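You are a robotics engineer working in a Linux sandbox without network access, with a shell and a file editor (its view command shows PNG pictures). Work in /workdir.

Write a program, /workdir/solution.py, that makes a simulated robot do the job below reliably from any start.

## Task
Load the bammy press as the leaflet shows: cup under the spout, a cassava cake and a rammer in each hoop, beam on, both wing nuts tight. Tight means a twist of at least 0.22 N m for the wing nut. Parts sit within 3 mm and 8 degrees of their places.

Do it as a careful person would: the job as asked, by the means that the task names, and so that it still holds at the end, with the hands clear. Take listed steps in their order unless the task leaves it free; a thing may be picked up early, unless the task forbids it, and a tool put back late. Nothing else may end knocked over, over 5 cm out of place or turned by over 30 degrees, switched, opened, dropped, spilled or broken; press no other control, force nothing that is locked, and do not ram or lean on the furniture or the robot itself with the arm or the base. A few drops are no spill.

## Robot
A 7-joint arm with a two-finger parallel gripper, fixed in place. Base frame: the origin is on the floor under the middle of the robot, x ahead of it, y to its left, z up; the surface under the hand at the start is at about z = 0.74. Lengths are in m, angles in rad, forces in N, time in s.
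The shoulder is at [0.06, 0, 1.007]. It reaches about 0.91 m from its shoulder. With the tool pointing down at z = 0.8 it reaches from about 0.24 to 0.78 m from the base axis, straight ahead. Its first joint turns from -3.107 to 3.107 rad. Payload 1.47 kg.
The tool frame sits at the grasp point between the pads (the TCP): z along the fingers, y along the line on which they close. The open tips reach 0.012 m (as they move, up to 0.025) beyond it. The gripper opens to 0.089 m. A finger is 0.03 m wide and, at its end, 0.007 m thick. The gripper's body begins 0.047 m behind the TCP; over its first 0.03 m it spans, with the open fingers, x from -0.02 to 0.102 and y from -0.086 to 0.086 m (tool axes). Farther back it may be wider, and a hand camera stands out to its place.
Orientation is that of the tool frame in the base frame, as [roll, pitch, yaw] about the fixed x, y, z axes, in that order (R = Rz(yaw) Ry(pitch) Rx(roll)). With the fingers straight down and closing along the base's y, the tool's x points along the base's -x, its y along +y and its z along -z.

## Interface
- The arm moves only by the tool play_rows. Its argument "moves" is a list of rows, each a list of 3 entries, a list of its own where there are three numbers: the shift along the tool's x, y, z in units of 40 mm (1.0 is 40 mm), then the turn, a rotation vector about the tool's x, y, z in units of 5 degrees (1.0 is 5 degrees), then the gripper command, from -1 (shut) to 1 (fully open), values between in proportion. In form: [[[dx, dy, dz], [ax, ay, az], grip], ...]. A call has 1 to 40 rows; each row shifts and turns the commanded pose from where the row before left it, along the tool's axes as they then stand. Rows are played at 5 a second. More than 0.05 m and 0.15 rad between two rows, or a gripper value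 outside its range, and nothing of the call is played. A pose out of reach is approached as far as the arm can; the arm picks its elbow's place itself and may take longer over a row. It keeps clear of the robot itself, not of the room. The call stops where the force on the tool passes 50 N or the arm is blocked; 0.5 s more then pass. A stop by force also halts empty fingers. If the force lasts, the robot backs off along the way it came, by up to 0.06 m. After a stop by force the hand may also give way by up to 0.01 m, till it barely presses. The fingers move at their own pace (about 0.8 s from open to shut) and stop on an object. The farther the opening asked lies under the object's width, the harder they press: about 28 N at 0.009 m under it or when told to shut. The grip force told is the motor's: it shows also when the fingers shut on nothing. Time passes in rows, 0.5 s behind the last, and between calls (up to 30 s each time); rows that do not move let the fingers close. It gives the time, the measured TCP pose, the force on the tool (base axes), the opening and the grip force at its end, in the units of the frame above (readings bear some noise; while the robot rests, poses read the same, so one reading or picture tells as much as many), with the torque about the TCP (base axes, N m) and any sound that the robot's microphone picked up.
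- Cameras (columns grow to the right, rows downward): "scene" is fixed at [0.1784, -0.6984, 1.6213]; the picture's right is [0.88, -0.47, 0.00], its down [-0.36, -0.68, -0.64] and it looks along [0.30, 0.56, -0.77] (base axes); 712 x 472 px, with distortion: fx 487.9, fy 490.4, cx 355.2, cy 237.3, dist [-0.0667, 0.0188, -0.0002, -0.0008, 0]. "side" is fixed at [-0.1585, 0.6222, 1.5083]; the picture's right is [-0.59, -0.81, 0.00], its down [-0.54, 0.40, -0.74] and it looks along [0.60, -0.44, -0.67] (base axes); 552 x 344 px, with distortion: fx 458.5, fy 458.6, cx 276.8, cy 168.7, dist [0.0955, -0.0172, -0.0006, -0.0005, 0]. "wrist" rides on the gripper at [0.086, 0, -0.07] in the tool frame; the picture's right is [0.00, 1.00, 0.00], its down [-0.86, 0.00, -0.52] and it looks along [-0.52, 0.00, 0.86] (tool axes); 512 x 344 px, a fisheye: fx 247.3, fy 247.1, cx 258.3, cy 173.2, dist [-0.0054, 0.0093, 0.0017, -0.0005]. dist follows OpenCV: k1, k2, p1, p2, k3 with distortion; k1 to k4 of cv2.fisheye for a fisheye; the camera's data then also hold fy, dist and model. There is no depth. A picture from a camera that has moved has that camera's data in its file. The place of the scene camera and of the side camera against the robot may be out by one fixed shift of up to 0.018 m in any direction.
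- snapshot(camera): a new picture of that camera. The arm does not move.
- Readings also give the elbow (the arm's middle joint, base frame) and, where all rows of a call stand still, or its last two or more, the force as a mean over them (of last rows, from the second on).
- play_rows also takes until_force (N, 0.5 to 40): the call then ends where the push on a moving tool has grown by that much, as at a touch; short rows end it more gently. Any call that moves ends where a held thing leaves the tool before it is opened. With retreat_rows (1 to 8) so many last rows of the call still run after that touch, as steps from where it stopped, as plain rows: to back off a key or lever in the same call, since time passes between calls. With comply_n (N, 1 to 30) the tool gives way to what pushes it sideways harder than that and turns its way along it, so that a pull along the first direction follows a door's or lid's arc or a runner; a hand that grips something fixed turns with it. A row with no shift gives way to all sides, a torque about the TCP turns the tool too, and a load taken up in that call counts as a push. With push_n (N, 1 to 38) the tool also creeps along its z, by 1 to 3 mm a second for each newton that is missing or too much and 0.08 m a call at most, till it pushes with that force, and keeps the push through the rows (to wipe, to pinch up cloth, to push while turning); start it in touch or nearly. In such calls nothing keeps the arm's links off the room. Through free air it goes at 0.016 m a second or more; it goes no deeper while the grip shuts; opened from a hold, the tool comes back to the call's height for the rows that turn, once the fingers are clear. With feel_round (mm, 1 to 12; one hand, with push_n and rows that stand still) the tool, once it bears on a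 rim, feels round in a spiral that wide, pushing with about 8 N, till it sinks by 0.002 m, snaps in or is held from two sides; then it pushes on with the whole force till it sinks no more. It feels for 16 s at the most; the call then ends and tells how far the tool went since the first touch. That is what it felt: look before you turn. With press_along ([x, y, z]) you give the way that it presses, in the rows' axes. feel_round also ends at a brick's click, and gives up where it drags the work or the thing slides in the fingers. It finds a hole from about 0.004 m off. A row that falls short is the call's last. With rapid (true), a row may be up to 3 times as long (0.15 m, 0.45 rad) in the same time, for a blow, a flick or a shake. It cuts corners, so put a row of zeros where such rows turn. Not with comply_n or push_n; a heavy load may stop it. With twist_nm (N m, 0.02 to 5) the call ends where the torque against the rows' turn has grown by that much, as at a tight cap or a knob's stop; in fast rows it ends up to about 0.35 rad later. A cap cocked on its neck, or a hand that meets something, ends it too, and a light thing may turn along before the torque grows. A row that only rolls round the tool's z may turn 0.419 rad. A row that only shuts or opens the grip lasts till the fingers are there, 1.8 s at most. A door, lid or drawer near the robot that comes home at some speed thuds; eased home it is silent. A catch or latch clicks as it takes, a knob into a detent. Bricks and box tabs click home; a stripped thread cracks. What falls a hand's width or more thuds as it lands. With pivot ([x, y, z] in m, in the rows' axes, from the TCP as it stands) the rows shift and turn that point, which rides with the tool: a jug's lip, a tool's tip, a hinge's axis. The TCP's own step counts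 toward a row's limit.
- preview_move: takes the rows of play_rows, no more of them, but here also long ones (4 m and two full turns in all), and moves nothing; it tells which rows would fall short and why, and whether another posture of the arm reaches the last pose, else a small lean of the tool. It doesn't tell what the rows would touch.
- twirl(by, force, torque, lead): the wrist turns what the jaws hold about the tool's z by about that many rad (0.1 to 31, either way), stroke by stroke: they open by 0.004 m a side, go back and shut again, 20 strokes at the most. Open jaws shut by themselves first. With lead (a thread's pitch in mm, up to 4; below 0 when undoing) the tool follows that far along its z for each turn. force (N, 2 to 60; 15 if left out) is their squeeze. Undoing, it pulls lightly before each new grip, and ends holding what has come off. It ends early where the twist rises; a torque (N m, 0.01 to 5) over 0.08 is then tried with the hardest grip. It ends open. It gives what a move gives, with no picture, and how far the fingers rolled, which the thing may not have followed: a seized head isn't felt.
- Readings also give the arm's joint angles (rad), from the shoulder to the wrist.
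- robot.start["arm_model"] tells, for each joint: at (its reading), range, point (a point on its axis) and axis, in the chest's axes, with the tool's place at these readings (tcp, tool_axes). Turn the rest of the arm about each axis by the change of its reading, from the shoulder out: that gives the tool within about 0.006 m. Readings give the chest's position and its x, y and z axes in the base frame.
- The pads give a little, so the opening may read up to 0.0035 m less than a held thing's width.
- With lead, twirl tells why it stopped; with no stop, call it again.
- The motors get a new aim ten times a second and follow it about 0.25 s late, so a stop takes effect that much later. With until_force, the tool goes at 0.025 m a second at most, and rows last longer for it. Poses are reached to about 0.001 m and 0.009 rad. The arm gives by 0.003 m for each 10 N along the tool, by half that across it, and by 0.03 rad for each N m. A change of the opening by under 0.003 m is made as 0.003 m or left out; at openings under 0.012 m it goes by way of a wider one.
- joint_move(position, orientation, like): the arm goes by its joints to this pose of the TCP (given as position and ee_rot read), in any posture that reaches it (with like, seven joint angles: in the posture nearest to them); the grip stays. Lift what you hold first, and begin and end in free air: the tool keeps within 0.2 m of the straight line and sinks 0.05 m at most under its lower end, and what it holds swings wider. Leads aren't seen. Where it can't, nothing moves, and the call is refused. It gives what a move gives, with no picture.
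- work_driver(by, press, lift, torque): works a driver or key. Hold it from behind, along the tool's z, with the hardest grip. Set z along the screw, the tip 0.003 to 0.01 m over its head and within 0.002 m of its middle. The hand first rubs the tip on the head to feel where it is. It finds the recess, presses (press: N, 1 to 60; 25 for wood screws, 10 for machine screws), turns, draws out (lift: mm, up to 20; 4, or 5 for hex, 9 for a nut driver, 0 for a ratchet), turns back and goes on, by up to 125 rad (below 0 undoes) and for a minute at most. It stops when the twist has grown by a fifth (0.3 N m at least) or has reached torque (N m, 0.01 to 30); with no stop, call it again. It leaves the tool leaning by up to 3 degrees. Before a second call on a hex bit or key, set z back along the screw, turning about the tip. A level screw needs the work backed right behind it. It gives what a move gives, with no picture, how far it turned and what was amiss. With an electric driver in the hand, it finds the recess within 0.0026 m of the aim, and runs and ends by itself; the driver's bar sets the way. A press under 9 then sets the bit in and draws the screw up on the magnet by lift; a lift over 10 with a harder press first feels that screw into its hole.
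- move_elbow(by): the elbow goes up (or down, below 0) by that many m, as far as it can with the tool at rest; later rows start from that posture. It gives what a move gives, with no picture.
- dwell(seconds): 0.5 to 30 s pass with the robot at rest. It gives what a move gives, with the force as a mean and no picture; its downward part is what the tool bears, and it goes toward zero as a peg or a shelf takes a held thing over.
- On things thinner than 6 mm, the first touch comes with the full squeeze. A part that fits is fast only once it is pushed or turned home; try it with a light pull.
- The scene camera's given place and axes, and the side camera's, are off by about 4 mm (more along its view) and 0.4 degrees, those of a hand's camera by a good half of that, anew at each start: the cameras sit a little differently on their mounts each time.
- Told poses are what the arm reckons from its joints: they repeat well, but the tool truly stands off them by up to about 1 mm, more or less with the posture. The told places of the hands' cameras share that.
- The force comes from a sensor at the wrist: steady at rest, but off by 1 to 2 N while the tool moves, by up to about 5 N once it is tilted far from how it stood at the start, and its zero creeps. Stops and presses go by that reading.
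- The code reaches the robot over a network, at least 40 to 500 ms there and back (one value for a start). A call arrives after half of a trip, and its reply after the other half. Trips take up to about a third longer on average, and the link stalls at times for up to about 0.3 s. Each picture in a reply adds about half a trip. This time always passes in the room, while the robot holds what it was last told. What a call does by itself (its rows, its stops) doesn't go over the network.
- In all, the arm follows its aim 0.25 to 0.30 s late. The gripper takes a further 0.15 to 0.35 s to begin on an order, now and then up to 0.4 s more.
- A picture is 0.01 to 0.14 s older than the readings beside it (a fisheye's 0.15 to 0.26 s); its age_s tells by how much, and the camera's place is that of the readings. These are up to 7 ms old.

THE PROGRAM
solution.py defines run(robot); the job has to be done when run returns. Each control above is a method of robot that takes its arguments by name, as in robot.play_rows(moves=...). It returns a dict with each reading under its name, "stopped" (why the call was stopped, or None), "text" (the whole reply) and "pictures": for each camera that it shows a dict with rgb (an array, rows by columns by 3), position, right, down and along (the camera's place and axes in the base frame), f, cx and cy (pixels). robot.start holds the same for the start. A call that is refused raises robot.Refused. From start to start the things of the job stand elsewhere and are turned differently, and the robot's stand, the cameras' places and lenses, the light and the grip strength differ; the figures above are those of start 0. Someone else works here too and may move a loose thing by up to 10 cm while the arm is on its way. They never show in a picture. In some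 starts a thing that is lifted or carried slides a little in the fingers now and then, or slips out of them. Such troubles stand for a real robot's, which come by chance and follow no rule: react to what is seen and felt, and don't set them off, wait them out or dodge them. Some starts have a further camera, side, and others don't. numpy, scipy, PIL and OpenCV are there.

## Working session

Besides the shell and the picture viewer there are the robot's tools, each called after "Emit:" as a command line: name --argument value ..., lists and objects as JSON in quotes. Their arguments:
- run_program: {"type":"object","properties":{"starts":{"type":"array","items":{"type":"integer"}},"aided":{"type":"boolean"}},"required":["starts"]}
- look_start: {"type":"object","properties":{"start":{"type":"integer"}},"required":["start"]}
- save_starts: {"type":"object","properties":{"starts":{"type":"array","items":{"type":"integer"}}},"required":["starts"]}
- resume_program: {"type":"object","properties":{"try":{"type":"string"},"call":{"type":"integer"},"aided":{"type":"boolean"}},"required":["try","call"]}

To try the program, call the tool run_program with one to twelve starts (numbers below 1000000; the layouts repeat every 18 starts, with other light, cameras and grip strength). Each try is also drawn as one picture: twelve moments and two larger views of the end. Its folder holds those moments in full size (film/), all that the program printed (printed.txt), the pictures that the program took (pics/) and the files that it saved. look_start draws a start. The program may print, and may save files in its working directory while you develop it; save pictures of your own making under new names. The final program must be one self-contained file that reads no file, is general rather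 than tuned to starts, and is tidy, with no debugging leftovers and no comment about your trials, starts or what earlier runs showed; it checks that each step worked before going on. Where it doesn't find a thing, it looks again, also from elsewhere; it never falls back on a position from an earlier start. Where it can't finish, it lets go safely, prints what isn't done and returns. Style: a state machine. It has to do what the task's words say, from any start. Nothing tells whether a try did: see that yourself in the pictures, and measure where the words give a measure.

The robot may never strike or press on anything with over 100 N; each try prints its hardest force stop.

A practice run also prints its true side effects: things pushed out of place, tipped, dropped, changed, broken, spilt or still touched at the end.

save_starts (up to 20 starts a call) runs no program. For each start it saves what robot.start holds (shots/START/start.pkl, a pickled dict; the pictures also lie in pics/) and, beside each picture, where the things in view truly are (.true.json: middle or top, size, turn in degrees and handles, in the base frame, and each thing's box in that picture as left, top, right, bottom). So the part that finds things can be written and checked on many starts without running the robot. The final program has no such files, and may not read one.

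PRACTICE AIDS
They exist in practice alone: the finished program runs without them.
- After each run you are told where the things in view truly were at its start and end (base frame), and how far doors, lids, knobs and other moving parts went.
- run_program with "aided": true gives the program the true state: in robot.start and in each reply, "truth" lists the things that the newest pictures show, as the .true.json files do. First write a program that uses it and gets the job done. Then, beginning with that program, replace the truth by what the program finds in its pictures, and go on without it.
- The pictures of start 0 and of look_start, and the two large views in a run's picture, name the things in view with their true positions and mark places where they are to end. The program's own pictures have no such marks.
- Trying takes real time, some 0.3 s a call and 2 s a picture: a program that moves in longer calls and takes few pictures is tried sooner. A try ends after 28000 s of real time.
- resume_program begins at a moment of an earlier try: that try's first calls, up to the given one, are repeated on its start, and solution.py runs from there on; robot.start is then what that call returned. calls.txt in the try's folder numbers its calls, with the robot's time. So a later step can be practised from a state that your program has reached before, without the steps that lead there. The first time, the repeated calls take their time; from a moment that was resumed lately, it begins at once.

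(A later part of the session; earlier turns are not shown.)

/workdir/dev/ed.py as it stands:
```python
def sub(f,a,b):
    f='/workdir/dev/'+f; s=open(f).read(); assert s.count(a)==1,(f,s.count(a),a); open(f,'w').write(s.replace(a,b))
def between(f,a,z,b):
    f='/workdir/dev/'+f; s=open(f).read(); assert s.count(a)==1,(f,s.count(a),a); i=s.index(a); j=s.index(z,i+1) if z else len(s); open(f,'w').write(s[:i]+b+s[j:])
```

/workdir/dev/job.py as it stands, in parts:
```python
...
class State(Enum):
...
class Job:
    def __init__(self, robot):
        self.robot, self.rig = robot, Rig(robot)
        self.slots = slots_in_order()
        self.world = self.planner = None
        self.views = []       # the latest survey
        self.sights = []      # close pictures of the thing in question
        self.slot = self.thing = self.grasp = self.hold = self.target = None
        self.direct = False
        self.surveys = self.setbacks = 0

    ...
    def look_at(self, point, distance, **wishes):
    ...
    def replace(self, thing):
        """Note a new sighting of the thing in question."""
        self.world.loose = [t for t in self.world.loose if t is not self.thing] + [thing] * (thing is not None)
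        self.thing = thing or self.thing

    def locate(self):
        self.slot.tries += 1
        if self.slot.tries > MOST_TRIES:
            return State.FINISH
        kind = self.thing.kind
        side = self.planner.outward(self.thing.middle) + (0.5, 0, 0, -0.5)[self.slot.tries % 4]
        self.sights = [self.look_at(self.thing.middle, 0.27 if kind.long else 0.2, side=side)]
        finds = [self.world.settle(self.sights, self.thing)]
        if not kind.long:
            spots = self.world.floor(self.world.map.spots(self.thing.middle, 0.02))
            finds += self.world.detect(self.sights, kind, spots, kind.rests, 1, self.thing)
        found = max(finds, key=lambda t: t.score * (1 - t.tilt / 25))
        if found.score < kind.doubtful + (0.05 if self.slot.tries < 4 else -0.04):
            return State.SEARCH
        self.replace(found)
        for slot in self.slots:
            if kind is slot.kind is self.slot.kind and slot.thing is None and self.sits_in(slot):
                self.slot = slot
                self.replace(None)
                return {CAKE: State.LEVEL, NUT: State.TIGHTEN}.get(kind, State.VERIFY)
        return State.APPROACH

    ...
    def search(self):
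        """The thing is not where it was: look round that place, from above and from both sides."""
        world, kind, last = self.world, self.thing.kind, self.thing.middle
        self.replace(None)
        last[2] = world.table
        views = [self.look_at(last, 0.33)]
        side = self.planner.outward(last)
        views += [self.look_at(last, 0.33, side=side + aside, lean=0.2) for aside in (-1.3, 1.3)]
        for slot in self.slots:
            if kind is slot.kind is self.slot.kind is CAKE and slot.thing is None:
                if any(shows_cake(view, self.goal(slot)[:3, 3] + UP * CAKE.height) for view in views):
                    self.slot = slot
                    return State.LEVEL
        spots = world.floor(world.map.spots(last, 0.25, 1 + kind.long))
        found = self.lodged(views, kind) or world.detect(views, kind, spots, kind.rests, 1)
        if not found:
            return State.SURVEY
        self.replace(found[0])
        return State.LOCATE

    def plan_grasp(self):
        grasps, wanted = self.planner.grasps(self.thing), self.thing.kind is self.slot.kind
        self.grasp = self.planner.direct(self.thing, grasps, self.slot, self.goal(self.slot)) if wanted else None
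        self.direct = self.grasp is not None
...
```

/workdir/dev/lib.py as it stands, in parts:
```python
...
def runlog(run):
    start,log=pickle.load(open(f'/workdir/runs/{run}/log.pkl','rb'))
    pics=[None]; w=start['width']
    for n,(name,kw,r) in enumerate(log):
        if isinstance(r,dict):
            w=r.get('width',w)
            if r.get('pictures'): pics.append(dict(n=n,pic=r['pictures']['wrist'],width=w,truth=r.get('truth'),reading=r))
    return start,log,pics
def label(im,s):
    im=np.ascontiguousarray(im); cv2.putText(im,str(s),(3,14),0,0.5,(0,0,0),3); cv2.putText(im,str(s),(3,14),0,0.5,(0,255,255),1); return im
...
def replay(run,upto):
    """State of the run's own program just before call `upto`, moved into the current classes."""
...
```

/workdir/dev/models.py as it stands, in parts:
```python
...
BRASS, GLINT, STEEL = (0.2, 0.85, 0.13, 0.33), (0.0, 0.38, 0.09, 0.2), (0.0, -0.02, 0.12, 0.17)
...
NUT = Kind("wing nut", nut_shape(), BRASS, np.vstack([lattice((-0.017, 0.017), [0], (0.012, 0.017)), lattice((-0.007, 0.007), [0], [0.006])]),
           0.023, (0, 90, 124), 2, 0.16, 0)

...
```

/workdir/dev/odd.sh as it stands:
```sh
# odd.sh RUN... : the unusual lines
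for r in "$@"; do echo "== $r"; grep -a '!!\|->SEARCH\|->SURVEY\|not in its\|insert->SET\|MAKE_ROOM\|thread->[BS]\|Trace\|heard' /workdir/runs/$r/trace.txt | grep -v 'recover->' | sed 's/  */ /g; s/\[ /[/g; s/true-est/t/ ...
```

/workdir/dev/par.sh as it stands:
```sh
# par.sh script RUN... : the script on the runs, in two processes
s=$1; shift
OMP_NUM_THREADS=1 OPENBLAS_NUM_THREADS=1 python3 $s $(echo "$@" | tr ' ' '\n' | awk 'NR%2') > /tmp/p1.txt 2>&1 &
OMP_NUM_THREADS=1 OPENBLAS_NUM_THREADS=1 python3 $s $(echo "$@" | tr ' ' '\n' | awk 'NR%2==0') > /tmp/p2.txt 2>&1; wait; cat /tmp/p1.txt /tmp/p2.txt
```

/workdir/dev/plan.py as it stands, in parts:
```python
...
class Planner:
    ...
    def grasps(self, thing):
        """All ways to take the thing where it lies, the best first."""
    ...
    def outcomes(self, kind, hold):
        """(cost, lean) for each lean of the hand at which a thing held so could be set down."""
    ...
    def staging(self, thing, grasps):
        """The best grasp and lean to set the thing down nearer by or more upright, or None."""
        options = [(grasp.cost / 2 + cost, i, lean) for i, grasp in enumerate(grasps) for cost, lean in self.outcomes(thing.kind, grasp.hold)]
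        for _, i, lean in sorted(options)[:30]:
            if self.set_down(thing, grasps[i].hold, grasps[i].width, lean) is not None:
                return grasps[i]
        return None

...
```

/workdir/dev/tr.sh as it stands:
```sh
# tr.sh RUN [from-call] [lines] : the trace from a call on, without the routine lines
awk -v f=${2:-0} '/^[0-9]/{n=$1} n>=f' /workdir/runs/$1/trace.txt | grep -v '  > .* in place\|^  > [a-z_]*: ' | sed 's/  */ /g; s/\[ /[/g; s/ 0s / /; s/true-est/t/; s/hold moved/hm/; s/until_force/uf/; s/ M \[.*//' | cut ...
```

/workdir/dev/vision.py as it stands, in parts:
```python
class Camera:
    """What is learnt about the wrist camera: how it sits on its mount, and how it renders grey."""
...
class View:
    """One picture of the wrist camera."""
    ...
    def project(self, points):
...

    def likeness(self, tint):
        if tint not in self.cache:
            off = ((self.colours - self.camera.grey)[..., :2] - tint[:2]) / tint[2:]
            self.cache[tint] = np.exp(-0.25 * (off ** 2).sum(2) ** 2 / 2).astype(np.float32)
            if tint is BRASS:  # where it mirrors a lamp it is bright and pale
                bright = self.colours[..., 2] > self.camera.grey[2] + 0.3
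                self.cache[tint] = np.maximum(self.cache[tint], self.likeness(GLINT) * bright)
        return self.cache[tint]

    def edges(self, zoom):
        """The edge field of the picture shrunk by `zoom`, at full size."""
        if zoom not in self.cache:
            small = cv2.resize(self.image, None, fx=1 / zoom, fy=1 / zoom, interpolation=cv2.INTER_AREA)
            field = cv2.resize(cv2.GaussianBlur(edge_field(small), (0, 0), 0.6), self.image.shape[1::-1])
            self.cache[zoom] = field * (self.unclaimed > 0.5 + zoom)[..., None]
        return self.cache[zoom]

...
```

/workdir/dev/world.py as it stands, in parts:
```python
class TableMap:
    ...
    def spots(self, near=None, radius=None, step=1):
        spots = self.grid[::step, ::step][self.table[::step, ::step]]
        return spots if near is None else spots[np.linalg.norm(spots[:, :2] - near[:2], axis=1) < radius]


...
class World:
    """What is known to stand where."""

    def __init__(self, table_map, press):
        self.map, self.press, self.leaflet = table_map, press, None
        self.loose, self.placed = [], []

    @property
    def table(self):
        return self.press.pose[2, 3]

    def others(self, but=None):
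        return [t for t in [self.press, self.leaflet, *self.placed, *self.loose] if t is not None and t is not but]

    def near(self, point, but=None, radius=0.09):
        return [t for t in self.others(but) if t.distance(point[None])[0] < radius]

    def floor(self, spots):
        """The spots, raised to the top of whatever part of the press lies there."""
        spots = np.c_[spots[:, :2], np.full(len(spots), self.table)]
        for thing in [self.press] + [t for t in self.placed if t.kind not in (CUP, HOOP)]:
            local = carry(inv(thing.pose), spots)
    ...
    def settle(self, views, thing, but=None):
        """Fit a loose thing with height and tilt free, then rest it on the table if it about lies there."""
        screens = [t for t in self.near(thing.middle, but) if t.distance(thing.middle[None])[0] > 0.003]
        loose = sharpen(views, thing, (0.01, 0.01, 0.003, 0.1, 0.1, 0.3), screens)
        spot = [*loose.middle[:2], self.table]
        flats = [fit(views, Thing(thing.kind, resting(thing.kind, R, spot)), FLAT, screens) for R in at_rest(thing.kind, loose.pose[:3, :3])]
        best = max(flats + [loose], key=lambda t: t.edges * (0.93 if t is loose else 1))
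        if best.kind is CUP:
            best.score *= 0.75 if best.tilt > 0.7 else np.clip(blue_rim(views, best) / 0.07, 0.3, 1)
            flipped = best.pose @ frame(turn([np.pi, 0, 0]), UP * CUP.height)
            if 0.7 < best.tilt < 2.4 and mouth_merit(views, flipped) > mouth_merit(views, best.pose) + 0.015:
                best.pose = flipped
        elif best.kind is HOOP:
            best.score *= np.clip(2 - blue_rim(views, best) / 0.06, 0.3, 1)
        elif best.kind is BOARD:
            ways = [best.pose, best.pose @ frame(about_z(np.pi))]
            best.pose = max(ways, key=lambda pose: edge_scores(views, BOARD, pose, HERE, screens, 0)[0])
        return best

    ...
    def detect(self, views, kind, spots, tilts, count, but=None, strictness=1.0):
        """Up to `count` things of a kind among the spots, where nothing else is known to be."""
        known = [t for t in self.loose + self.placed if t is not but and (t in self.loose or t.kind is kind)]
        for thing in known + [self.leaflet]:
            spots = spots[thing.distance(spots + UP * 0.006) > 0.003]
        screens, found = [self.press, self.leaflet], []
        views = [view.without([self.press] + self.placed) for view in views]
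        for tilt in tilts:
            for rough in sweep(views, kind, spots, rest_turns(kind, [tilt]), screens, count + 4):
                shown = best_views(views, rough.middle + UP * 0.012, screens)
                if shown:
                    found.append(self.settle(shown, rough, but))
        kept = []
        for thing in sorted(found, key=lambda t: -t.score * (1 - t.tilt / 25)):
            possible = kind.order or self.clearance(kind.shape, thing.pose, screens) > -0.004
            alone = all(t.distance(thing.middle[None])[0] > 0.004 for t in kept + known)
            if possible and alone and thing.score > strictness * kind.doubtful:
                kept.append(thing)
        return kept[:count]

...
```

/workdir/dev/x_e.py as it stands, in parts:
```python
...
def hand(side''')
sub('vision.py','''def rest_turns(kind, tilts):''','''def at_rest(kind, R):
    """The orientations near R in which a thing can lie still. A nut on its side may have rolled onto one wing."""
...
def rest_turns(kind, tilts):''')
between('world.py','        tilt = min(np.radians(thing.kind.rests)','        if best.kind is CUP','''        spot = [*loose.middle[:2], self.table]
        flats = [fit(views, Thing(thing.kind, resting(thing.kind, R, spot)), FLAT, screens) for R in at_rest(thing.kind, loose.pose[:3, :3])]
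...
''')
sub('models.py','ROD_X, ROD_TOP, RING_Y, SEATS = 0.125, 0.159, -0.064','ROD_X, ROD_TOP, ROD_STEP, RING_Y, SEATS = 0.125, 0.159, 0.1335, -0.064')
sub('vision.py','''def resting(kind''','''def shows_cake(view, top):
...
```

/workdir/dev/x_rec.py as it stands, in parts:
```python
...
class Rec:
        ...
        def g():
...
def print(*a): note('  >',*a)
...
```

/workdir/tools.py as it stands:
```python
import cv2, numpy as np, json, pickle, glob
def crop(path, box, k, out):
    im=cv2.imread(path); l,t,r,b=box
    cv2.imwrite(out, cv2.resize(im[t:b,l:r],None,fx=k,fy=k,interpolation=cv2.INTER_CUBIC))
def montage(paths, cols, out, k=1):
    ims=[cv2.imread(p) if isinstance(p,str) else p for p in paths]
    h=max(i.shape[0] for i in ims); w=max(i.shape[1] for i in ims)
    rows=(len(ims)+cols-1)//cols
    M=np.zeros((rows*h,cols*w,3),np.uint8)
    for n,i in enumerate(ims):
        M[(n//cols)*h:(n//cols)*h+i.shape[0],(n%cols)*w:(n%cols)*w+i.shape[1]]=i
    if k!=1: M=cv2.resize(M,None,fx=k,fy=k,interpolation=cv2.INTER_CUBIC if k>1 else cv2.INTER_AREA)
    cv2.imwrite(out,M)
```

```bash
cd /workdir; for r in 54 57; do n=$(grep -a 'verify->CHOOSE.*beam' runs/030_start$r/trace.txt | cut -d' ' -f1); sh dev/tr.sh 030_start$r $n 42; echo; done
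```

```text
506 p101 verify->CHOOSE beam [542.9 0.4 878.1] tilt 0 sc 0.68 | t [0.6 0.7 0.4] tilt 0 off goal [-0.2 0.5 0. ]
510 p102 locate->APPROACH wing nut [523.5 -332. 750.6] tilt 0 sc 0.32 | t [-0. -0.9 -0.1] tilt 0
513 p103 approach->TAKE 1s wing nut [522.4 -333.8 750.6] tilt 0 sc 0.77 | t [1.1 0.9 -0.1] tilt 0 style (0, 1) cost 0.3 direct True
 p104 hm [0.4 0.2 -0.1] mm [0. 1. -0.] deg e0.71 1 sc 0.38 | t [0.5 1. 0.7] tilt 0
516 p104 take->BRING w 0.0455 f 23.8
523 p104 bring !! stopped in row 6: the held thing left the tool; the commanded pose is now the measured one
524 p104 recover->SEARCH 
527 p107 search->LOCATE 1s wing nut [602.5 -322.9 750.6] tilt 0 sc 0.22 | t [2. 0. 0.9] tilt 180
538 p108 locate->APPROACH wing nut [602.6 -323.4 750.6] tilt 0 sc 0.57 | t [1.9 0.5 0.9] tilt 180
541 p109 approach->SEARCH wing nut [602.6 -323.4 750.6] tilt 0 sc 0.57 | t [2. 0.5 0.9] tilt 180 style (0, 1) cost 0.3 direct True
544 p112 search->LOCATE 1s wing nut [604.1 -323.2 750.6] tilt 0 sc 0.31 | t [0.5 0.4 0.8] tilt 180
556 p113 locate->APPROACH wing nut [602.7 -323.5 750.6] tilt 0 sc 0.60 | t [1.9 0.6 0.8] tilt 180
560 p114 approach->SEARCH wing nut [602.7 -323.5 750.6] tilt 0 sc 0.60 | t [1.8 0.6 0.8] tilt 180 style (0, 1) cost 0.3 direct True
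563 p117 search->LOCATE 1s wing nut [603.3 -323.2 750.6] tilt 0 sc 0.28 | t [1.3 0.3 0.8] tilt 180
575 p118 locate->APPROACH wing nut [602.8 -323.2 750.6] tilt 0 sc 0.55 | t [1.8 0.3 0.8] tilt 180
578 p119 approach->SEARCH wing nut [602.8 -323.2 750.6] tilt 0 sc 0.55 | t [1.8 0.3 0.8] tilt 180 style (0, 1) cost 0.3 direct True
581 p122 search->LOCATE 1s wing nut [603.2 -323.1 750.6] tilt 0 sc 0.29 | t [1.3 0.2 0.8] tilt 180
593 p123 locate->APPROACH wing nut [602.1 -323.4 750.6] tilt 0 sc 0.55 | t [2.4 0.5 0.9] tilt 180
596 p124 approach->SEARCH wing nut [602.1 -323.4 750.6] tilt 0 sc 0.55 | t [2.4 0.5 0.9] tilt 180 style (0, 1) cost 0.3 direct True
599 p127 search->LOCATE 2s wing nut [604.2 -323.2 750.6] tilt 0 sc 0.28 | t [0.3 0.3 1. ] tilt 180
611 p128 locate->APPROACH wing nut [602.5 -323.4 750.6] tilt 0 sc 0.53 | t [2. 0.5 1. ] tilt 180
614 p129 approach->SEARCH wing nut [602.5 -323.4 750.6] tilt 0 sc 0.53 | t [2. 0.5 1. ] tilt 180 style (0, 1) cost 0.3 direct True
617 p132 search->LOCATE 2s wing nut [604. -323.3 750.6] tilt 0 sc 0.31 | t [0.5 0.4 0.9] tilt 180
629 p133 locate->APPROACH wing nut [604. -323.5 750.6] tilt 0 sc 0.60 | t [0.5 0.6 0.9] tilt 180
633 p134 approach->SEARCH wing nut [604. -323.5 750.6] tilt 0 sc 0.60 | t [0.5 0.6 1. ] tilt 180 style (0, 1) cost 0.3 direct True
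636 p137 search->LOCATE 2s wing nut [602.9 -323.1 750.6] tilt 0 sc 0.31 | t [1.7 0.2 1. ] tilt 180
648 p138 locate->APPROACH wing nut [602.7 -323.4 750.6] tilt 0 sc 0.53 | t [1.9 0.5 1. ] tilt 180
651 p139 approach->SEARCH wing nut [602.7 -323.4 750.6] tilt 0 sc 0.53 | t [1.9 0.4 1. ] tilt 180 style (0, 1) cost 0.3 direct True
654 p142 search->LOCATE 1s wing nut [603. -322.9 750.6] tilt 0 sc 0.32 | t [1.7 -0.1 0.9] tilt 180
666 p143 locate->APPROACH wing nut [602.5 -323.6 750.6] tilt 0 sc 0.56 | t [2.1 0.6 0.9] tilt 180
669 p144 approach->SEARCH wing nut [602.5 -323.6 750.6] tilt 0 sc 0.56 | t [2.1 0.6 0.9] tilt 180 style (0, 1) cost 0.3 direct True
672 p147 search->LOCATE 2s wing nut [603.1 -323.2 750.6] tilt 0 sc 0.29 | t [1.6 0.2 0.9] tilt 180
684 p148 locate->APPROACH wing nut [602.4 -323.5 750.6] tilt 0 sc 0.52 | t [2.2 0.6 0.8] tilt 180
687 p149 approach->SEARCH wing nut [602.4 -323.5 750.6] tilt 0 sc 0.52 | t [2.3 0.6 0.8] tilt 180 style (0, 1) cost 0.3 direct True
690 p152 search->LOCATE 2s wing nut [602.9 -323. 750.6] tilt 0 sc 0.30 | t [1.7 0.1 0.8] tilt 180
702 p153 locate->APPROACH wing nut [602.5 -323.2 750.6] tilt 0 sc 0.60 | t [2.1 0.4 0.8] tilt 180
706 p154 approach->SEARCH wing nut [602.5 -323.2 750.6] tilt 0 sc 0.60 | t [2.1 0.4 0.8] tilt 180 style (0, 1) cost 0.3 direct True
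709 p157 search->LOCATE 2s wing nut [603.1 -323. 750.6] tilt 0 sc 0.28 | t [1.4 0.1 0.8] tilt 180
721 p158 locate->APPROACH wing nut [602.5 -323.3 750.6] tilt 0 sc 0.48 | t [2. 0.3 0.8] tilt 180
724 p159 approach->SEARCH wing nut [602.5 -323.3 750.6] tilt 0 sc 0.48 | t [2. 0.3 0.8] tilt 180 style (0, 1) cost 0.3 direct True
727 p162 search->LOCATE 2s wing nut [603.5 -323.3 750.6] tilt 0 sc 0.29 | t [1.2 0.3 0.9] tilt 180
739 p163 locate->APPROACH wing nut [603.3 -323.5 752.1] tilt 6 sc 0.61 | t [1.3 0.6 -0.7] tilt 180

383 p79 verify->CHOOSE beam [594.2 1.8 878.9] tilt 0 sc 0.64 | t [-0.4 -0.9 -0.5] tilt 0 off goal [0.2 0.1 -0. ]
388 p80 locate->APPROACH wing nut [474. -103.2 749.3] tilt 90 sc 0.50 | t [-0.3 0.1 -0.8] tilt 90
392 p80 approach->MAKE_ROOM wing nut [474. -103.2 749.3] tilt 90 sc 0.50 | t [-0.3 0.1 -0.8] tilt 90
392 p80 make_room->DRAG 
 stop {'uf': 2.5} short by 12.1 F [0.3, -1.1, -0.1]
392 p80 drag->LOCATE 
397 p81 locate->SEARCH wing nut [439. -103.2 749.3] tilt 90 sc 0.00 | t [25.7 1.1 -1.8] tilt 124
401 p84 search->LOCATE 2s wing nut [465.4 -101. 748. ] tilt 124 sc 0.22 | t [-0.6 -1.1 -0.5] tilt 124
412 p85 locate->SEARCH wing nut [465.4 -101. 748. ] tilt 124 sc 0.22 | t [-0.6 -1.1 -0.5] tilt 124
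416 p88 search->LOCATE 2s wing nut [465.5 -101. 748. ] tilt 124 sc 0.28 | t [-0.7 -1.1 -0.5] tilt 124
427 p89 locate->SEARCH wing nut [465.5 -101. 748. ] tilt 124 sc 0.28 | t [-0.7 -1.1 -0.5] tilt 124
431 p92 search->LOCATE 2s wing nut [465.4 -101.4 745.4] tilt 95 sc 0.26 | t [-0.6 -0.6 2. ] tilt 124
441 p93 locate->SEARCH wing nut [465.4 -101.4 745.4] tilt 95 sc 0.26 | t [-0.6 -0.6 2. ] tilt 124
445 p96 search->LOCATE 2s wing nut [465.5 -101. 748. ] tilt 124 sc 0.29 | t [-0.7 -1. -0.6] tilt 124
455 p97 locate->SEARCH wing nut [465.5 -101. 748. ] tilt 124 sc 0.29 | t [-0.8 -1. -0.6] tilt 124
459 p100 search->LOCATE 2s wing nut [465.3 -101.4 745.2] tilt 96 sc 0.29 | t [-0.6 -0.8 2.2] tilt 124
469 p101 locate->SEARCH wing nut [465.3 -101.4 745.2] tilt 96 sc 0.29 | t [-0.5 -0.8 2.3] tilt 124
472 p104 search->LOCATE 2s wing nut [465.6 -101. 748. ] tilt 124 sc 0.27 | t [-0.8 -1. -0.4] tilt 124
483 p105 locate->SEARCH wing nut [465.6 -101. 748. ] tilt 124 sc 0.27 | t [-0.8 -1.2 -0.4] tilt 124
487 p108 search->LOCATE 2s wing nut [465.4 -101. 748. ] tilt 124 sc 0.29 | t [-0.6 -1.2 -0.4] tilt 124
497 p109 locate->SEARCH wing nut [465.4 -101. 748. ] tilt 124 sc 0.29 | t [-0.6 -1.2 -0.4] tilt 124
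501 p112 search->LOCATE 2s wing nut [465.5 -101. 748. ] tilt 124 sc 0.26 | t [-0.7 -1.2 -0.4] tilt 124
511 p113 locate->APPROACH wing nut [463.6 -110.9 749.3] tilt 90 sc 0.17 | t [1.2 8.7 -1.6] tilt 124
515 p114 approach->LOCATE 1s wing nut [458.8 -106. 749.2] tilt 90 sc 0.07 | t [6. 3.8 -1.6] tilt 124 style (10, 5) cost 5.9 direct False
518 p115 locate->SEARCH wing nut [458.8 -106. 749.2] tilt 90 sc 0.07 | t [6. 3.8 -1.6] tilt 124
522 p118 search->LOCATE 2s wing nut [465.8 -101.1 746.7] tilt 94 sc 0.27 | t [-0.9 -1.1 0.7] tilt 124
534 p119 locate->SEARCH wing nut [465.8 -101.1 746.7] tilt 94 sc 0.27 | t [-0.9 -1.1 0.7] tilt 124
537 p122 search->LOCATE 2s wing nut [465.4 -101. 748. ] tilt 124 sc 0.28 | t [-0.6 -1.2 -0.6] tilt 124
547 p123 locate->SEARCH wing nut [465.4 -101. 748. ] tilt 124 sc 0.28 | t [-0.6 -1.2 -0.6] tilt 124
551 p126 search->LOCATE 2s wing nut [465.6 -101.3 745.9] tilt 95 sc 0.27 | t [-0.8 -1. 1.5] tilt 124
561 p127 locate->APPROACH wing nut [464.1 -111.3 749.3] tilt 90 sc 0.16 | t [0.7 9.1 -1.8] tilt 124
565 p128 approach->LOCATE 1s wing nut [464.6 -112.1 749.3] tilt 90 sc 0.06 | t [0.2 10. -1.8] tilt 124 style (10, 5) cost 6.6 direct False
568 p129 locate->SEARCH 1s wing nut [464.6 -112.1 749.3] tilt 90 sc 0.06 | t [0.2 10.1 -1.8] tilt 124
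572 p132 search->LOCATE 2s wing nut [465.6 -101.1 748. ] tilt 124 sc 0.31 | t [-0.8 -1. -0.5] tilt 124
583 p133 locate->SEARCH wing nut [465.6 -101.1 748. ] tilt 124 sc 0.31 | t [-0.8 -1. -0.5] tilt 124
587 p136 search->LOCATE 2s wing nut [465.4 -101. 748. ] tilt 124 sc 0.29 | t [-0.4 -1.2 -0.5] tilt 124
597 p136 locate->FINISH wing nut [465.4 -101. 748. ] tilt 124 sc 0.29 | t [-0.4 -1.2 -0.5] tilt 124
 > not done: wing nut, wing nut
597 p137 finish->DONE 
```

```bash
cd /workdir/dev; cat > /tmp/a.py <<'E'
exec(open('/workdir/dev/lib.py').read())
ims=[]
for run,idx,pt in (('030_start57',[80,81,82,83,84,85,89,93],(0.465,-0.101,0.75)),('030_start54',[105,108,109,113],(0.604,-0.323,0.75))):
    pics=runlog(run)[2]; cam=Camera()
    for i in idx:
        v=View(pics[i]['pic'],pics[i]['width'],cam); u=v.project(np.array(pt)).astype(int)
        im=cv2.getRectSubPix(pics[i]['pic']['rgb'][:,:,::-1].copy(),(130,110),tuple(map(float,u)))
        ims.append(label(cv2.resize(im,None,fx=3,fy=3,interpolation=cv2.INTER_CUBIC),i))
montage(ims,4,'/workdir/v/a.png')
E
python3 /tmp/a.py
```

```text
(no output)
```

View /workdir/v/a.png

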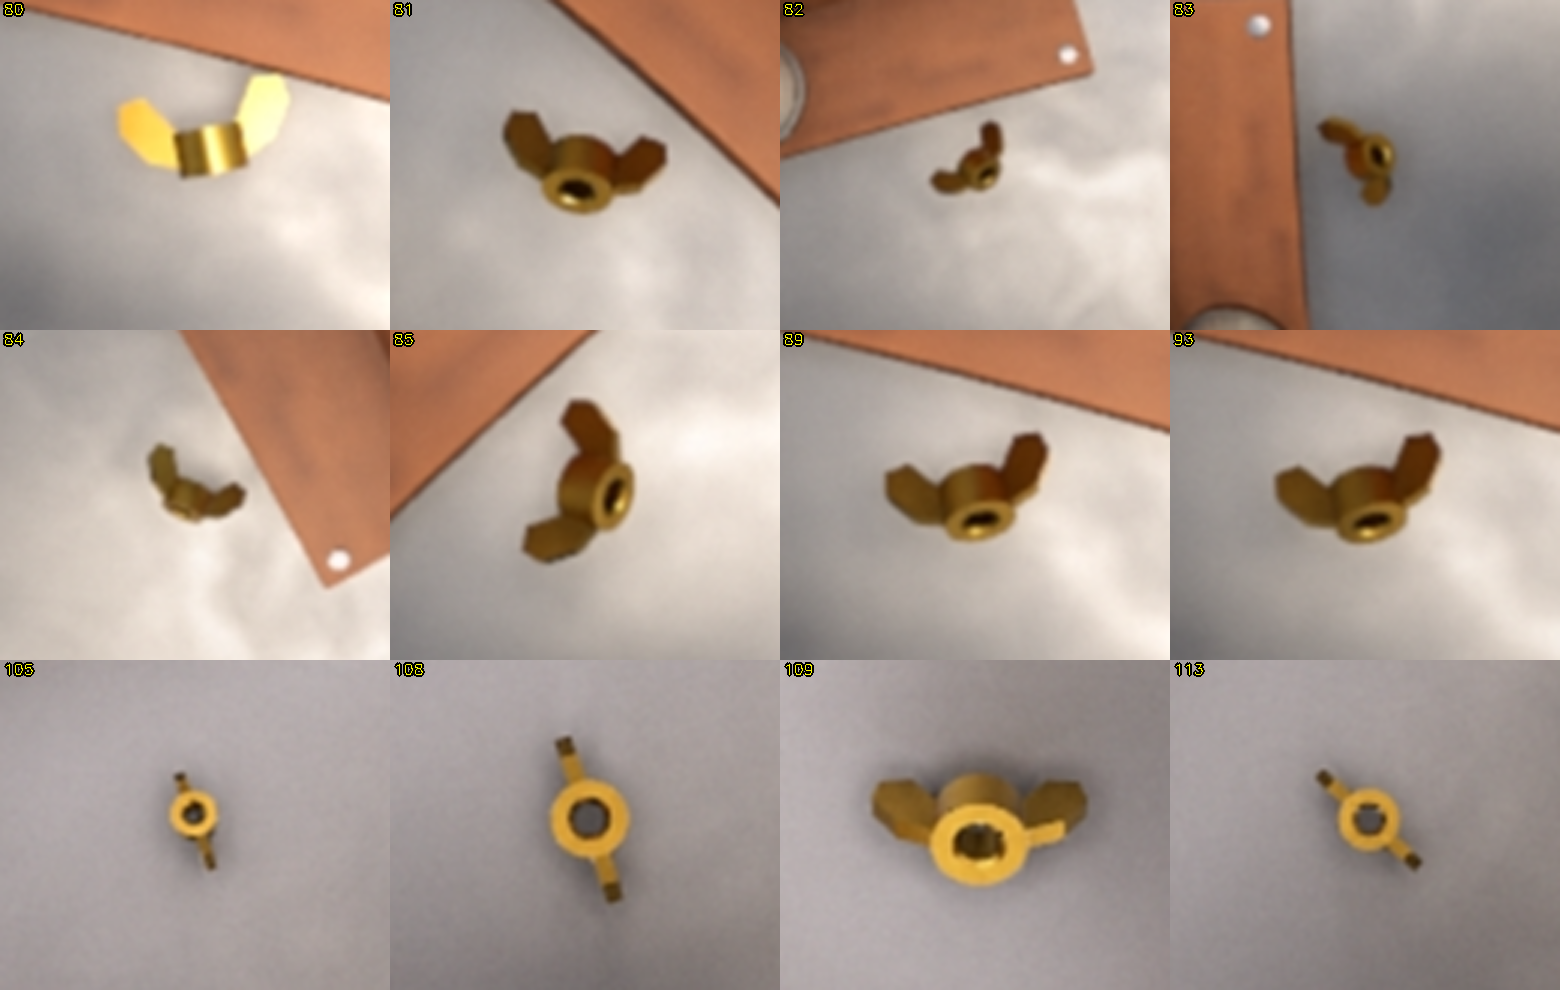

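```bash
cd /workdir/dev; cat > /tmp/e.py <<'E'
from ed import *
sub('models.py',"(0, 90, 124), 2, 0.16, 0)","(0, 90, 124, 180), 2, 0.16, 0)")
between('vision.py',"    def likeness(self, tint):","    def edges(self, zoom):",'''    def likeness(self, tint):
        if tint not in self.cache:
            colours = self.colours - self.camera.grey
            off = (colours[..., :2] - tint[:2]) / tint[2:]
            like = np.exp(-0.25 * (off ** 2).sum(2) ** 2 / 2)
            if tint is BRASS:  # it mirrors: a lamp makes it bright and pale, wood makes it deep red
                like = np.max([like, self.likeness(GLINT) * (colours[..., 2] > 0.3), (colours[..., 1] > 0.8) & (colours[..., 0] > 0)], 0)
            self.cache[tint] = like.astype(np.float32)
        return self.cache[tint]

''')
sub('job.py',"""        self.sights = []      # close pictures of the thing in question
""","""        self.sights = []      # close pictures of the thing in question
        self.searched = []    # the pictures in which a search has just found it
""")
sub('job.py',"""        self.sights = [self.look_at(self.thing.middle, 0.27 if kind.long else 0.2, side=side)]
""","""        self.sights, self.searched = self.searched, []
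        self.sights.append(self.look_at(self.thing.middle, 0.27 if kind.long else 0.2, side=side))
""")
sub('job.py',"""        self.replace(found[0])
        return State.LOCATE
""","""        self.replace(found[0])
        if kind is NUT and self.slot.tries % 6 == 0 and self.thing.bottom < world.table + 0.005:
            return State.DRAG
        self.searched = views
        return State.LOCATE
""")
E
cat ed.py; PYTHONPATH=. python3 /tmp/e.py; grep -n "def likeness" -A14 vision.py; cat > /tmp/a.py <<'E'
exec(open('/workdir/dev/lib.py').read())
run,n,idx=sys.argv[1].split(':'); idx=eval(idx)
job,log,pics=replay(run,int(n)); w=job.world; cam=job.rig.camera
get=lambda i:View(pics[i]['pic'],pics[i]['width'],cam)
def d(t): return '%s t%.0f %.2f/%.2f'%((t.middle*1000).round(1),np.degrees(t.tilt),t.score,t.edges)
for a in idx:
    views=[get(i) for i in range(a,a+3)]; last=job.thing.middle
    t0=time.time();F=w.detect(views,NUT,w.floor(w.map.spots(last,0.25)),NUT.rests,1,job.thing); print('search',d(F[0]),'%.0fs'%(time.time()-t0))
    for sights in ([get(a+3)],views+[get(a+3)]):
        finds=[w.settle(sights,F[0])]+w.detect(sights,NUT,w.floor(w.map.spots(F[0].middle,0.02)),NUT.rests,1,job.thing)
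        print('   ',len(sights),[d(t) for t in finds])
    th=finds[0]; G=job.planner.grasps(th); g=job.planner.staging(th,G)
    print('   grasps',len(G),g and (g.style,job.planner.outcomes(NUT,g.hold)[:2]))
E
sh par.sh /tmp/a.py '030_start57:412:[82,86,90]' '030_start54:538:[105,110,115]'
```

```text
def sub(f,a,b):
    f='/workdir/dev/'+f; s=open(f).read(); assert s.count(a)==1,(f,s.count(a),a); open(f,'w').write(s.replace(a,b))
def between(f,a,z,b):
    f='/workdir/dev/'+f; s=open(f).read(); assert s.count(a)==1,(f,s.count(a),a); i=s.index(a); j=s.index(z,i+1) if z else len(s); open(f,'w').write(s[:i]+b+s[j:])
82:    def likeness(self, tint):
83-        if tint not in self.cache:
84-            colours = self.colours - self.camera.grey
85-            off = (colours[..., :2] - tint[:2]) / tint[2:]
86-            like = np.exp(-0.25 * (off ** 2).sum(2) ** 2 / 2)
87-            if tint is BRASS:  # it mirrors: a lamp makes it bright and pale, wood makes it deep red
88-                like = np.max([like, self.likeness(GLINT) * (colours[..., 2] > 0.3), (colours[..., 1] > 0.8) & (colours[..., 0] > 0)], 0)
89-            self.cache[tint] = like.astype(np.float32)
90-        return self.cache[tint]
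91-
92-    def edges(self, zoom):
93-        """The edge field of the picture shrunk by `zoom`, at full size."""
94-        if zoom not in self.cache:
95-            small = cv2.resize(self.image, None, fx=1 / zoom, fy=1 / zoom, interpolation=cv2.INTER_AREA)
96-            field = cv2.resize(cv2.GaussianBlur(edge_field(small), (0, 0), 0.6), self.image.shape[1::-1])
search [ 465.4 -101.   748. ] t124 0.51/0.51 3s
    1 ['[ 465.5 -101.3  748. ] t124 0.59/0.59', '[ 465.4 -101.3  748. ] t124 0.59/0.59']
    4 ['[ 465.4 -101.1  748. ] t124 0.55/0.56', '[ 465.4 -101.2  748. ] t124 0.56/0.56']
   grasps 16 ((10, 5), [(np.float64(15.43069850346009), np.float64(-0.3490658503988659)), (np.float64(15.570324843619636), np.float64(-0.4886921905584123))])
search [ 465.5 -101.   748. ] t124 0.54/0.54 3s
    1 ['[ 465.2 -101.1  748. ] t124 0.64/0.64', '[ 465.2 -101.1  748. ] t124 0.64/0.64']
    4 ['[ 465.3 -101.1  748. ] t124 0.59/0.59', '[ 465.3 -101.1  748. ] t124 0.60/0.60']
   grasps 16 ((10, 5), [(np.float64(15.43069850346009), np.float64(-0.3490658503988659)), (np.float64(15.570324843619636), np.float64(-0.4886921905584123))])
search [ 465.4 -101.4  745.4] t95 0.52/0.54 3s
    1 ['[ 464.9 -101.4  744.5] t98 0.50/0.50', '[ 465.1 -101.5  748. ] t124 0.64/0.64']
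    4 ['[ 464.9 -101.4  744.6] t98 0.51/0.52', '[ 465.2 -101.4  748. ] t124 0.61/0.61']
   grasps 15 ((10, 5), [(np.float64(15.01367832061367), np.float64(0.0)), (np.float64(15.531337680742501), np.float64(0.17453292519943295))])
search [ 603.4 -323.1  750.2] t180 0.50/0.52 2s
    1 ['[ 603.4 -323.6  750.2] t180 0.65/0.65', '[ 602.6 -323.4  750.6] t0 0.59/0.59']
    4 ['[ 603.4 -323.3  750.2] t180 0.59/0.60', '[ 603.4 -323.4  750.2] t180 0.60/0.60']
   grasps 2 ((0, 1), [(np.float64(21.699365796088685), np.float64(1.0122909661567112)), (np.float64(21.723004762051584), np.float64(0.8726646259971648))])
search [ 603.6 -323.1  750.2] t180 0.56/0.57 2s
    1 ['[ 603.4 -323.6  750.2] t180 0.63/0.63', '[ 602.7 -323.5  750.6] t0 0.60/0.60']
    4 ['[ 603.5 -323.3  750.2] t180 0.59/0.59', '[ 603.4 -323.3  750.2] t180 0.60/0.61']
   grasps 2 ((0, 1), [(np.float64(21.699365796088685), np.float64(1.0122909661567112)), (np.float64(21.723004762051588), np.float64(0.8726646259971648))])
search [ 603.6 -323.1  750.2] t180 0.54/0.55 2s
    1 ['[ 603.5 -323.3  750.2] t180 0.67/0.67', '[ 603.5 -323.3  750.2] t180 0.67/0.67']
    4 ['[ 603.6 -323.2  750.2] t180 0.61/0.61', '[ 603.5 -323.2  750.2] t180 0.63/0.63']
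   grasps 2 ((0, 1), [(np.float64(21.699365796088685), np.float64(1.0122909661567112)), (np.float64(21.723004762051584), np.float64(0.8726646259971648))])
```

```bash
cd /workdir/dev; cat > /tmp/e.py <<'E'
from ed import *
sub('models.py','''    @property
    def bottom(self):''','''    @property
    def merit(self):
        """The score, with the benefit of the doubt for round things that stand upright."""
        return self.score * (1 if self.kind.order else 1 - self.tilt / 25)

    @property
    def bottom(self):''')
sub('job.py',"max(finds, key=lambda t: t.score * (1 - t.tilt / 25))","max(finds, key=lambda t: t.merit)")
sub('world.py',"sorted(found, key=lambda t: -t.score * (1 - t.tilt / 25))","sorted(found, key=lambda t: -t.merit)")
sub('world.py',"best = max(flats + [loose], key=","best = max(flats + [loose] * bool(loose.bottom > self.table - 0.002), key=")
E
PYTHONPATH=. python3 /tmp/e.py; cat x_stress.py; cat drops.sh; cd ..; N=9 sh dev/odd.sh 030_start48 030_start49 030_start50 030_start51 030_start52 030_start53 030_start55 030_start56 030_start58 030_start59 | grep -v heard
```

```text
_instrument=instrument
def instrument(job):
    _instrument(job)
    rng=np.random.default_rng(int(abs(job.robot.start['pictures']['wrist']['rgb'].sum()))%100000+SEED)
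    follow=job.rig.follow; count={}
    def dropping(poses,pace):
        if job.hold is not None and len(poses)>12 and count.get(job.slot,0)<1 and rng.random()<RATE.get(job.thing.kind.name,0.3):
            count[job.slot]=1
            rig=job.rig; P=[rig.aim,*poses]; s=np.cumsum([apart(a,b)[0] for a,b in zip(P,P[1:])])
            k=int(np.searchsorted(s,s[-1]*rng.random()))
            follow(poses[:k+1],pace)
            note('  DROP',job.thing.kind.name,'at',mm(carry(inv(job.world.press.pose),(rig.pose@job.hold)[:3,3])))
            if not job.thing.kind.long and rng.random()<0.5:
                with suppress(Setback): rig.creep(rig.aim@frame(turn([0,-0.45,0])),0.01)
            rig.jaws(min(WIDE,job.grasp.width+0.008))
            raise Setback('test drop')
        return follow(poses,pace)
    job.rig.follow=dropping
SEED=0
RATE={'cup':0.5,'drain board':0.5,'beam':0.5,'hoop':0.25,'cake':0.25,'rammer':0.3,'wing nut':0.2}
# drops.sh RUN... : each test drop and what followed until the next verified part
for r in "$@"; do echo "== $r"; awk '/DROP/{if(on)print s; on=1; s=$0" :"; next} on&&/^[0-9]/{a=$3; sub(/->.*/,"",a); t=""; if(a~/search|locate/&&match($0,/tilt [0-9]+ sc [0-9.]+/)){split(substr($0,RSTART,RLENGTH),z," "); t=z[2]}; if($4=="!!")t="!"; if(a!="recover"&&a!="approach"&&n++<22)s=s" "substr(a,1,3) t; if($3=="verify->CHOOSE"){print s; on=0;n=0}} END{if(on)print s}' /workdir/runs/$r/trace.txt | sed 's/  */ /g; s/\.[0-9]*//g; s/ DROP //'; done
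== 030_start48
138 p36 approach->SEARCH 1s hoop [568.5 -450.9 756.9] tilt 0 sc 0.74 | t [-55.1 -65.3 0.7] tilt 0 style (0, 0) cost 0.2 
191 p47 bring !! stopped in row 10: the held thing left the tool; the commanded pose is now the measured one
356 p72 bring !! stopped in row 6: the held thing left the tool; the commanded pose is now the measured one
458 p93 take !! stopped in row 4: the held thing left the tool; the commanded pose is now the measured one
649 p109 set_aside !! stopped in row 5: the held thing left the tool; the commanded pose is now the measured one
== 030_start49
== 030_start50
321 p65 approach->SEARCH 1s rammer [485.8 -654.1 758.4] tilt 0 sc 0.82 | t [-38.4 60.8 -0.7] tilt 0 style (20, 0) cost 1
531 p89 locate->SEARCH 0s wing nut [396. -447.9 751.9] tilt 0 sc 0.00 | t [24.7 -19.5 -4.2] tilt 124
== 030_start51
403 p79 take !! stopped in row 4: the held thing left the tool; the commanded pose is now the measured one
432 p84 set_aside !! stopped in row 21: the held thing left the tool; the commanded pose is now the measured one
== 030_start52
== 030_start53
86 p25 approach->SEARCH 0s drain board [309.5 359.7 749.1] tilt 0 sc 0.50 | t [41.5 29.5 -0.5] tilt 0 style (0, 1) cost 
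== 030_start55
371 p78 ease_down !! the beam does not go down the rods
== 030_start56
348 p70 take !! stopped in row 4: the held thing left the tool; the commanded pose is now the measured one
552 p92 set_aside !! stopped in row 14: the held thing left the tool; the commanded pose is now the measured one
== 030_start58
== 030_start59
141 p37 approach->SEARCH 1s hoop [707.1 307.5 757.7] tilt 0 sc 0.76 | t [-65.6 25.2 -0.2] tilt 0 style (0, 0) cost 0.2 d
414 p84 take !! stopped in row 4: the held thing left the tool; the commanded pose is now the measured one
```

```bash
cd /workdir; sh dev/tr.sh 030_start55 352 42 | cut -c1-140
```

```text
353 p69 locate->APPROACH beam [308.5 -162.7 750.5] tilt 0 sc 0.87 | t [0.6 -1.1 -0.9] tilt 0
356 p70 approach->TAKE 1s beam [309.3 -162.7 753.1] tilt 1 sc 0.85 | t [-0.2 -1.2 -3.5] tilt 0 style (0, 0) cost 0.2 direct True
 p71 hm [-0.3 -0.2 1. ] mm [-0. 0. -0.] deg e0.73 1 sc 0.71 | t [-0.3 -1.1 -2.5] tilt 0
359 p71 take->BRING w 0.0301 f 24.9
 p72 hm [0. -0.1 0. ] mm [-0. 0. -0.] deg e0.68 0 sc 0.63 | t [0.7 0.2 -2.4] tilt 1
367 p72 insert->EASE_DOWN 
 p73 hm [0.1 -0.1 -2.9] mm [-0. -0. -0.] deg e0.60 0 sc 0.54 | t [0.2 -0.4 -6.3] tilt 1
 p74 hm [-0.4 -0.1 -2.8] mm [-0. -0.7 -0. ] deg e0.62 1 sc 0.60 | t [0.1 -0.3 -5.9] tilt 0
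 p75 hm [-0.1 0. -4.6] mm [0. -1.6 0. ] deg e0.65 2 sc 0.61 | t [0.5 -0.3 -7. ] tilt 0
 p76 hm [0. 0.2 -4. ] mm [0. -0. 0.] deg e0.51 0 sc 0.42 | t [0.3 -0.6 -5.5] tilt 0
 p77 hm [0.2 0.1 0.6] mm [-0. 1.7 0. ] deg e0.49 2 sc 0.35 | t [0.6 -0.3 -1.8] tilt 0
 stop {'uf': 8} short by 11.1 F [3.6, -0.1, -0.3]
 p78 hm [0.3 -0.1 1.7] mm [-0. 2.1 -0. ] deg e0.47 2 sc 0.32 | t [0.6 0.2 -1.3] tilt 0
371 p78 ease_down !! the beam does not go down the rods
401 p78 recover->SET_ASIDE 
402 p78 set_aside->LOCATE 1s 
407 p79 locate->APPROACH beam [540. -256. 750.5] tilt 0 sc 0.88 | t [0.5 -1.8 -0.9] tilt 0
411 p80 approach->TAKE beam [540.5 -256.4 750.5] tilt 0 sc 0.75 | t [-0.1 -1.4 -0.9] tilt 0 style (0, 1) cost 0.4 direct True
 p81 hm [0.5 -0.4 -0.9] mm [-0. -0. -0.] deg e0.71 0 sc 0.61 | t [-0.3 -0.6 -1.8] tilt 0
414 p81 take->BRING w 0.0301 f 25.0
 p82 hm [-0.1 -0.1 -2.1] mm [-0. 0. -0.] deg e0.71 1 sc 0.60 | t [1.4 -0.5 -4. ] tilt 0
423 p82 insert->EASE_DOWN 
 p83 hm [-0.5 -0.1 0.2] mm [-0. -0. -0.] deg e0.64 1 sc 0.54 | t [2. -0. -3.8] tilt 0
427 p83 ease_down->VERIFY 
434 p84 verify->CHOOSE beam [492. 50.1 879.6] tilt 0 sc 0.70 | t [1.6 -2. -1. ] tilt 0 off goal [-0.7 0.9 0.1]
439 p85 locate->APPROACH wing nut [670.3 -281.8 749.8] tilt 90 sc 0.58 | t [1.2 -3.1 -1.2] tilt 90
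442 p86 approach->TAKE 1s wing nut [669.7 -283.1 749.8] tilt 90 sc 0.46 | t [1.9 -1.9 -1.2] tilt 90 style (-20, 0) cost 4.0 direct False
445 p86 take->SET_ASIDE w 0.0458 f 24.9
450 p86 set_aside->LOCATE 1s 
455 p87 locate->APPROACH wing nut [561.8 -255.4 752. ] tilt 0 sc 0.68 | t [1.8 -2.5 -1.4] tilt 0
460 p88 approach->TAKE wing nut [562.2 -256.1 752. ] tilt 0 sc 0.56 | t [1.3 -1.7 -1.3] tilt 0 style (0, 0) cost 0.0 direct True
 p89 hm [0.7 -0.4 0.9] mm [-0. -0. 0.] deg e0.63 0 sc 0.25 | t [0.8 -1.6 -0.1] tilt 1
463 p89 take->BRING w 0.0458 f 24.7
 p90 hm [0.1 -0.2 -0.2] mm [-0. -0. 0.] deg e0.65 0 sc 0.42 | t [0.7 1.1 0.5] tilt 1
 stop {'uf': 3} short by 1.8 F [0.1, 0.2, 0.7]
471 p90 insert->START_THREAD 
 stop {'uf': 7} short by -15.0 F [0.5, 1.0, 0.6]
475 p90 start_thread->TIGHTEN 
 stop {'twist_nm': 0.13} short by 0.7 F [0.6, 1.1, 0.4]
 > wing nut turned to 0.39 N m
479 p90 tighten->VERIFY 
560 p91 verify->CHOOSE wing nut [492.5 175. 901. ] tilt 0 sc 0.49 | t [1.9 -0.9 -1.3] tilt 0 off goal [-1. 0.8 0. ]
```

```bash
cd /workdir; grep -a -h calibrate runs/030_start*/trace.txt | sed 's/  */ /g; s/.*press/press/' | cut -c1-130; grep -a 'verify->CHOOSE\|locate->APP' runs/030_start55/trace.txt | sed 's/  */ /g; s/true-est/t/' | cut -c1-130 | head -24
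```

```text
press [ 385.4 -455.8 738.9] sc 0.57 mount [2.5 0. 4.1] mm [-0.2 -0.2 0.1] deg offset [ 0.5 0.5 -0.4] leaflet [ 32.3 189.9 1.1] mm 
press [526.3 314.4 739.9] sc 0.56 mount [-2.4 3.4 4.6] mm [-0.1 0.2 -0. ] deg offset [ 0.4 -0.8 -0.4] leaflet [-63.4 176.8 0.1] mm
press [ 545. -150.4 740.4] sc 0.58 mount [ 1.8 0.3 -1.3] mm [-0.2 0.2 -0. ] deg offset [ 0.4 -0.8 -0.4] leaflet [-56.1 198.6 -0.4]
press [596. 0.5 737.9] sc 0.54 mount [-0.3 1. 3.1] mm [-0.1 -0.1 -0. ] deg offset [ 0.9 0.8 -0.5] leaflet [-17. 198.3 2.1] mm [0. 
press [543.8 -99.5 740.1] sc 0.56 mount [ 1. 2.6 -3.7] mm [ 0. 0.1 -0. ] deg offset [-1.6 0.6 -0.8] leaflet [ 76.4 174.7 -0.1] mm 
press [545.8 51.3 739.6] sc 0.57 mount [-0.5 -1. 3.7] mm [ 0. -0.1 0. ] deg offset [ 0.3 0.7 -0.4] leaflet [-58.2 175.5 0.4] mm [-
press [543.1 -0.1 739.1] sc 0.59 mount [-1. 1.8 5.9] mm [-0.1 0.3 0. ] deg offset [-1.5 -0. -0.6] leaflet [-42.2 167. 0.9] mm [ 0.
press [492.7 49.2 740.5] sc 0.58 mount [-2.2 1.8 -4.3] mm [-0.1 0. 0.6] deg offset [-0.8 -1.1 -0.5] leaflet [ 76.7 191.2 -0.5] mm 
press [456.9 386.1 741. ] sc 0.59 mount [ 0.3 0.7 -0.9] mm [-0.1 -0.1 -0. ] deg offset [ 0.6 0.4 -0.4] leaflet [ 2.1 193.1 -1. ] m
press [594. 1.7 740. ] sc 0.57 mount [1.2 2.4 0.9] mm [ 0.1 0.1 -0. ] deg offset [-1.1 0.7 -0.5] leaflet [ 80.1 205.5 0. ] mm [ 0.
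press [493.4 -51. 739.2] sc 0.58 mount [-0.9 2.7 -1.8] mm [-0.1 -0.2 0.1] deg offset [-1.5 -0.9 -0.6] leaflet [ 76.3 188.2 0.8] mm
press [545.8 0.9 739.7] sc 0.57 mount [ 2.2 -0.1 -1.2] mm [-0.2 0.1 -0. ] deg offset [ 0.5 0.8 -0.5] leaflet [-36.1 193.3 0.3] mm 
56 p19 locate->APPROACH 1s cup [ 570.6 -176. 760.5] tilt 0 sc 0.88 | t [ 0.7 -2. -1. ] tilt 0
77 p23 verify->CHOOSE 0s cup [430.6 49.6 772.6] tilt 0 sc 0.76 | t [-0.4 -0.6 -0.9] tilt 0 off goal [1.9 0. 0. ]
82 p24 locate->APPROACH 0s drain board [276. 209.3 750. ] tilt 0 sc 0.58 | t [ 1.6 1.1 -1.5] tilt 0
108 p29 verify->CHOOSE 0s drain board [491.8 50.1 808. ] tilt 0 sc 0.50 | t [ 2. -1.2 -1.3] tilt 0 off goal [-0.9 1. -0. ]
112 p30 locate->APPROACH 1s hoop [362.9 201.8 758.5] tilt 0 sc 0.59 | t [ 2.4 0.3 -0.9] tilt 0
133 p34 verify->CHOOSE 0s hoop [491.2 50.3 830.4] tilt 0 sc 0.82 | t [ 1.3 -1.2 -0.8] tilt 0 off goal [-0.6 0.1 -0.1]
137 p35 locate->APPROACH 1s hoop [438.1 313.4 758.5] tilt 0 sc 0.64 | t [ 2.2 -0.3 -1. ] tilt 0
158 p39 verify->CHOOSE 0s hoop [491.9 120.9 830.4] tilt 0 sc 0.87 | t [ 2.3 -1. -0.8] tilt 0 off goal [-0.5 0.8 -0.1]
162 p40 locate->APPROACH 1s hoop [553.2 362.8 758.5] tilt 0 sc 0.68 | t [ 2.1 -0.9 -1. ] tilt 0
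182 p44 verify->CHOOSE 0s hoop [491.5 -19.9 830.5] tilt 0 sc 0.86 | t [ 1.8 -1.2 -0.9] tilt 0 off goal [ 0.3 -0. -0. ]
187 p45 locate->APPROACH 0s cake [242.9 424.8 750.5] tilt 0 sc 0.80 | t [ 2.3 1.1 -1. ] tilt 0
210 p47 verify->CHOOSE 0s cake [491.2 50.3 822.4] tilt 0 sc 0.00 | t [ 1. -0.4 -0.9] tilt 0 off goal [0. 0. 0.]
214 p48 locate->APPROACH 0s cake [480.3 551.9 750.5] tilt 0 sc 0.69 | t [ 2. -0. -1.] tilt 0
241 p50 verify->CHOOSE 0s cake [491.9 120.9 822.4] tilt 0 sc 0.00 | t [ 1.3 -0. -0.8] tilt 0 off goal [0. 0. 0.]
246 p51 locate->APPROACH 1s cake [320.6 565.5 750.5] tilt 0 sc 0.74 | t [ 2.6 0.4 -1. ] tilt 0
273 p53 verify->CHOOSE 0s cake [491.5 -19.9 822.5] tilt 0 sc 0.00 | t [ 1.8 -1.2 -0.9] tilt 0 off goal [0. 0. 0.]
278 p54 locate->APPROACH 0s rammer [605.8 -84.5 758.5] tilt 0 sc 0.81 | t [ 1.5 -2.6 -1. ] tilt 0
299 p58 verify->CHOOSE 0s rammer [491.5 49.8 850.4] tilt 0 sc 0.61 | t [ 1.7 -0.9 -0.9] tilt 0 off goal [ 0.3 -0.5 -0. ]
303 p59 locate->APPROACH 1s rammer [ 414.1 -188.9 758.5] tilt 0 sc 0.70 | t [ 1.1 -2. -1. ] tilt 0
324 p63 verify->CHOOSE 0s rammer [492. 122. 850.4] tilt 0 sc 0.60 | t [ 2.2 -0.9 -0.8] tilt 0 off goal [0. 1.1 0. ]
328 p64 locate->APPROACH 1s rammer [ 574.2 -286.3 758.5] tilt 0 sc 0.76 | t [-0.1 -2.6 -0.9] tilt 0
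349 p68 verify->CHOOSE 0s rammer [491.6 -19.5 850.5] tilt 0 sc 0.61 | t [ 1.5 -1.3 -0.9] tilt 0 off goal [ 0.1 0.4 -0. ]
353 p69 locate->APPROACH 0s beam [ 308.5 -162.7 750.5] tilt 0 sc 0.87 | t [ 0.6 -1.1 -0.9] tilt 0
407 p79 locate->APPROACH 0s beam [ 540. -256. 750.5] tilt 0 sc 0.88 | t [ 0.5 -1.8 -0.9] tilt 0
```

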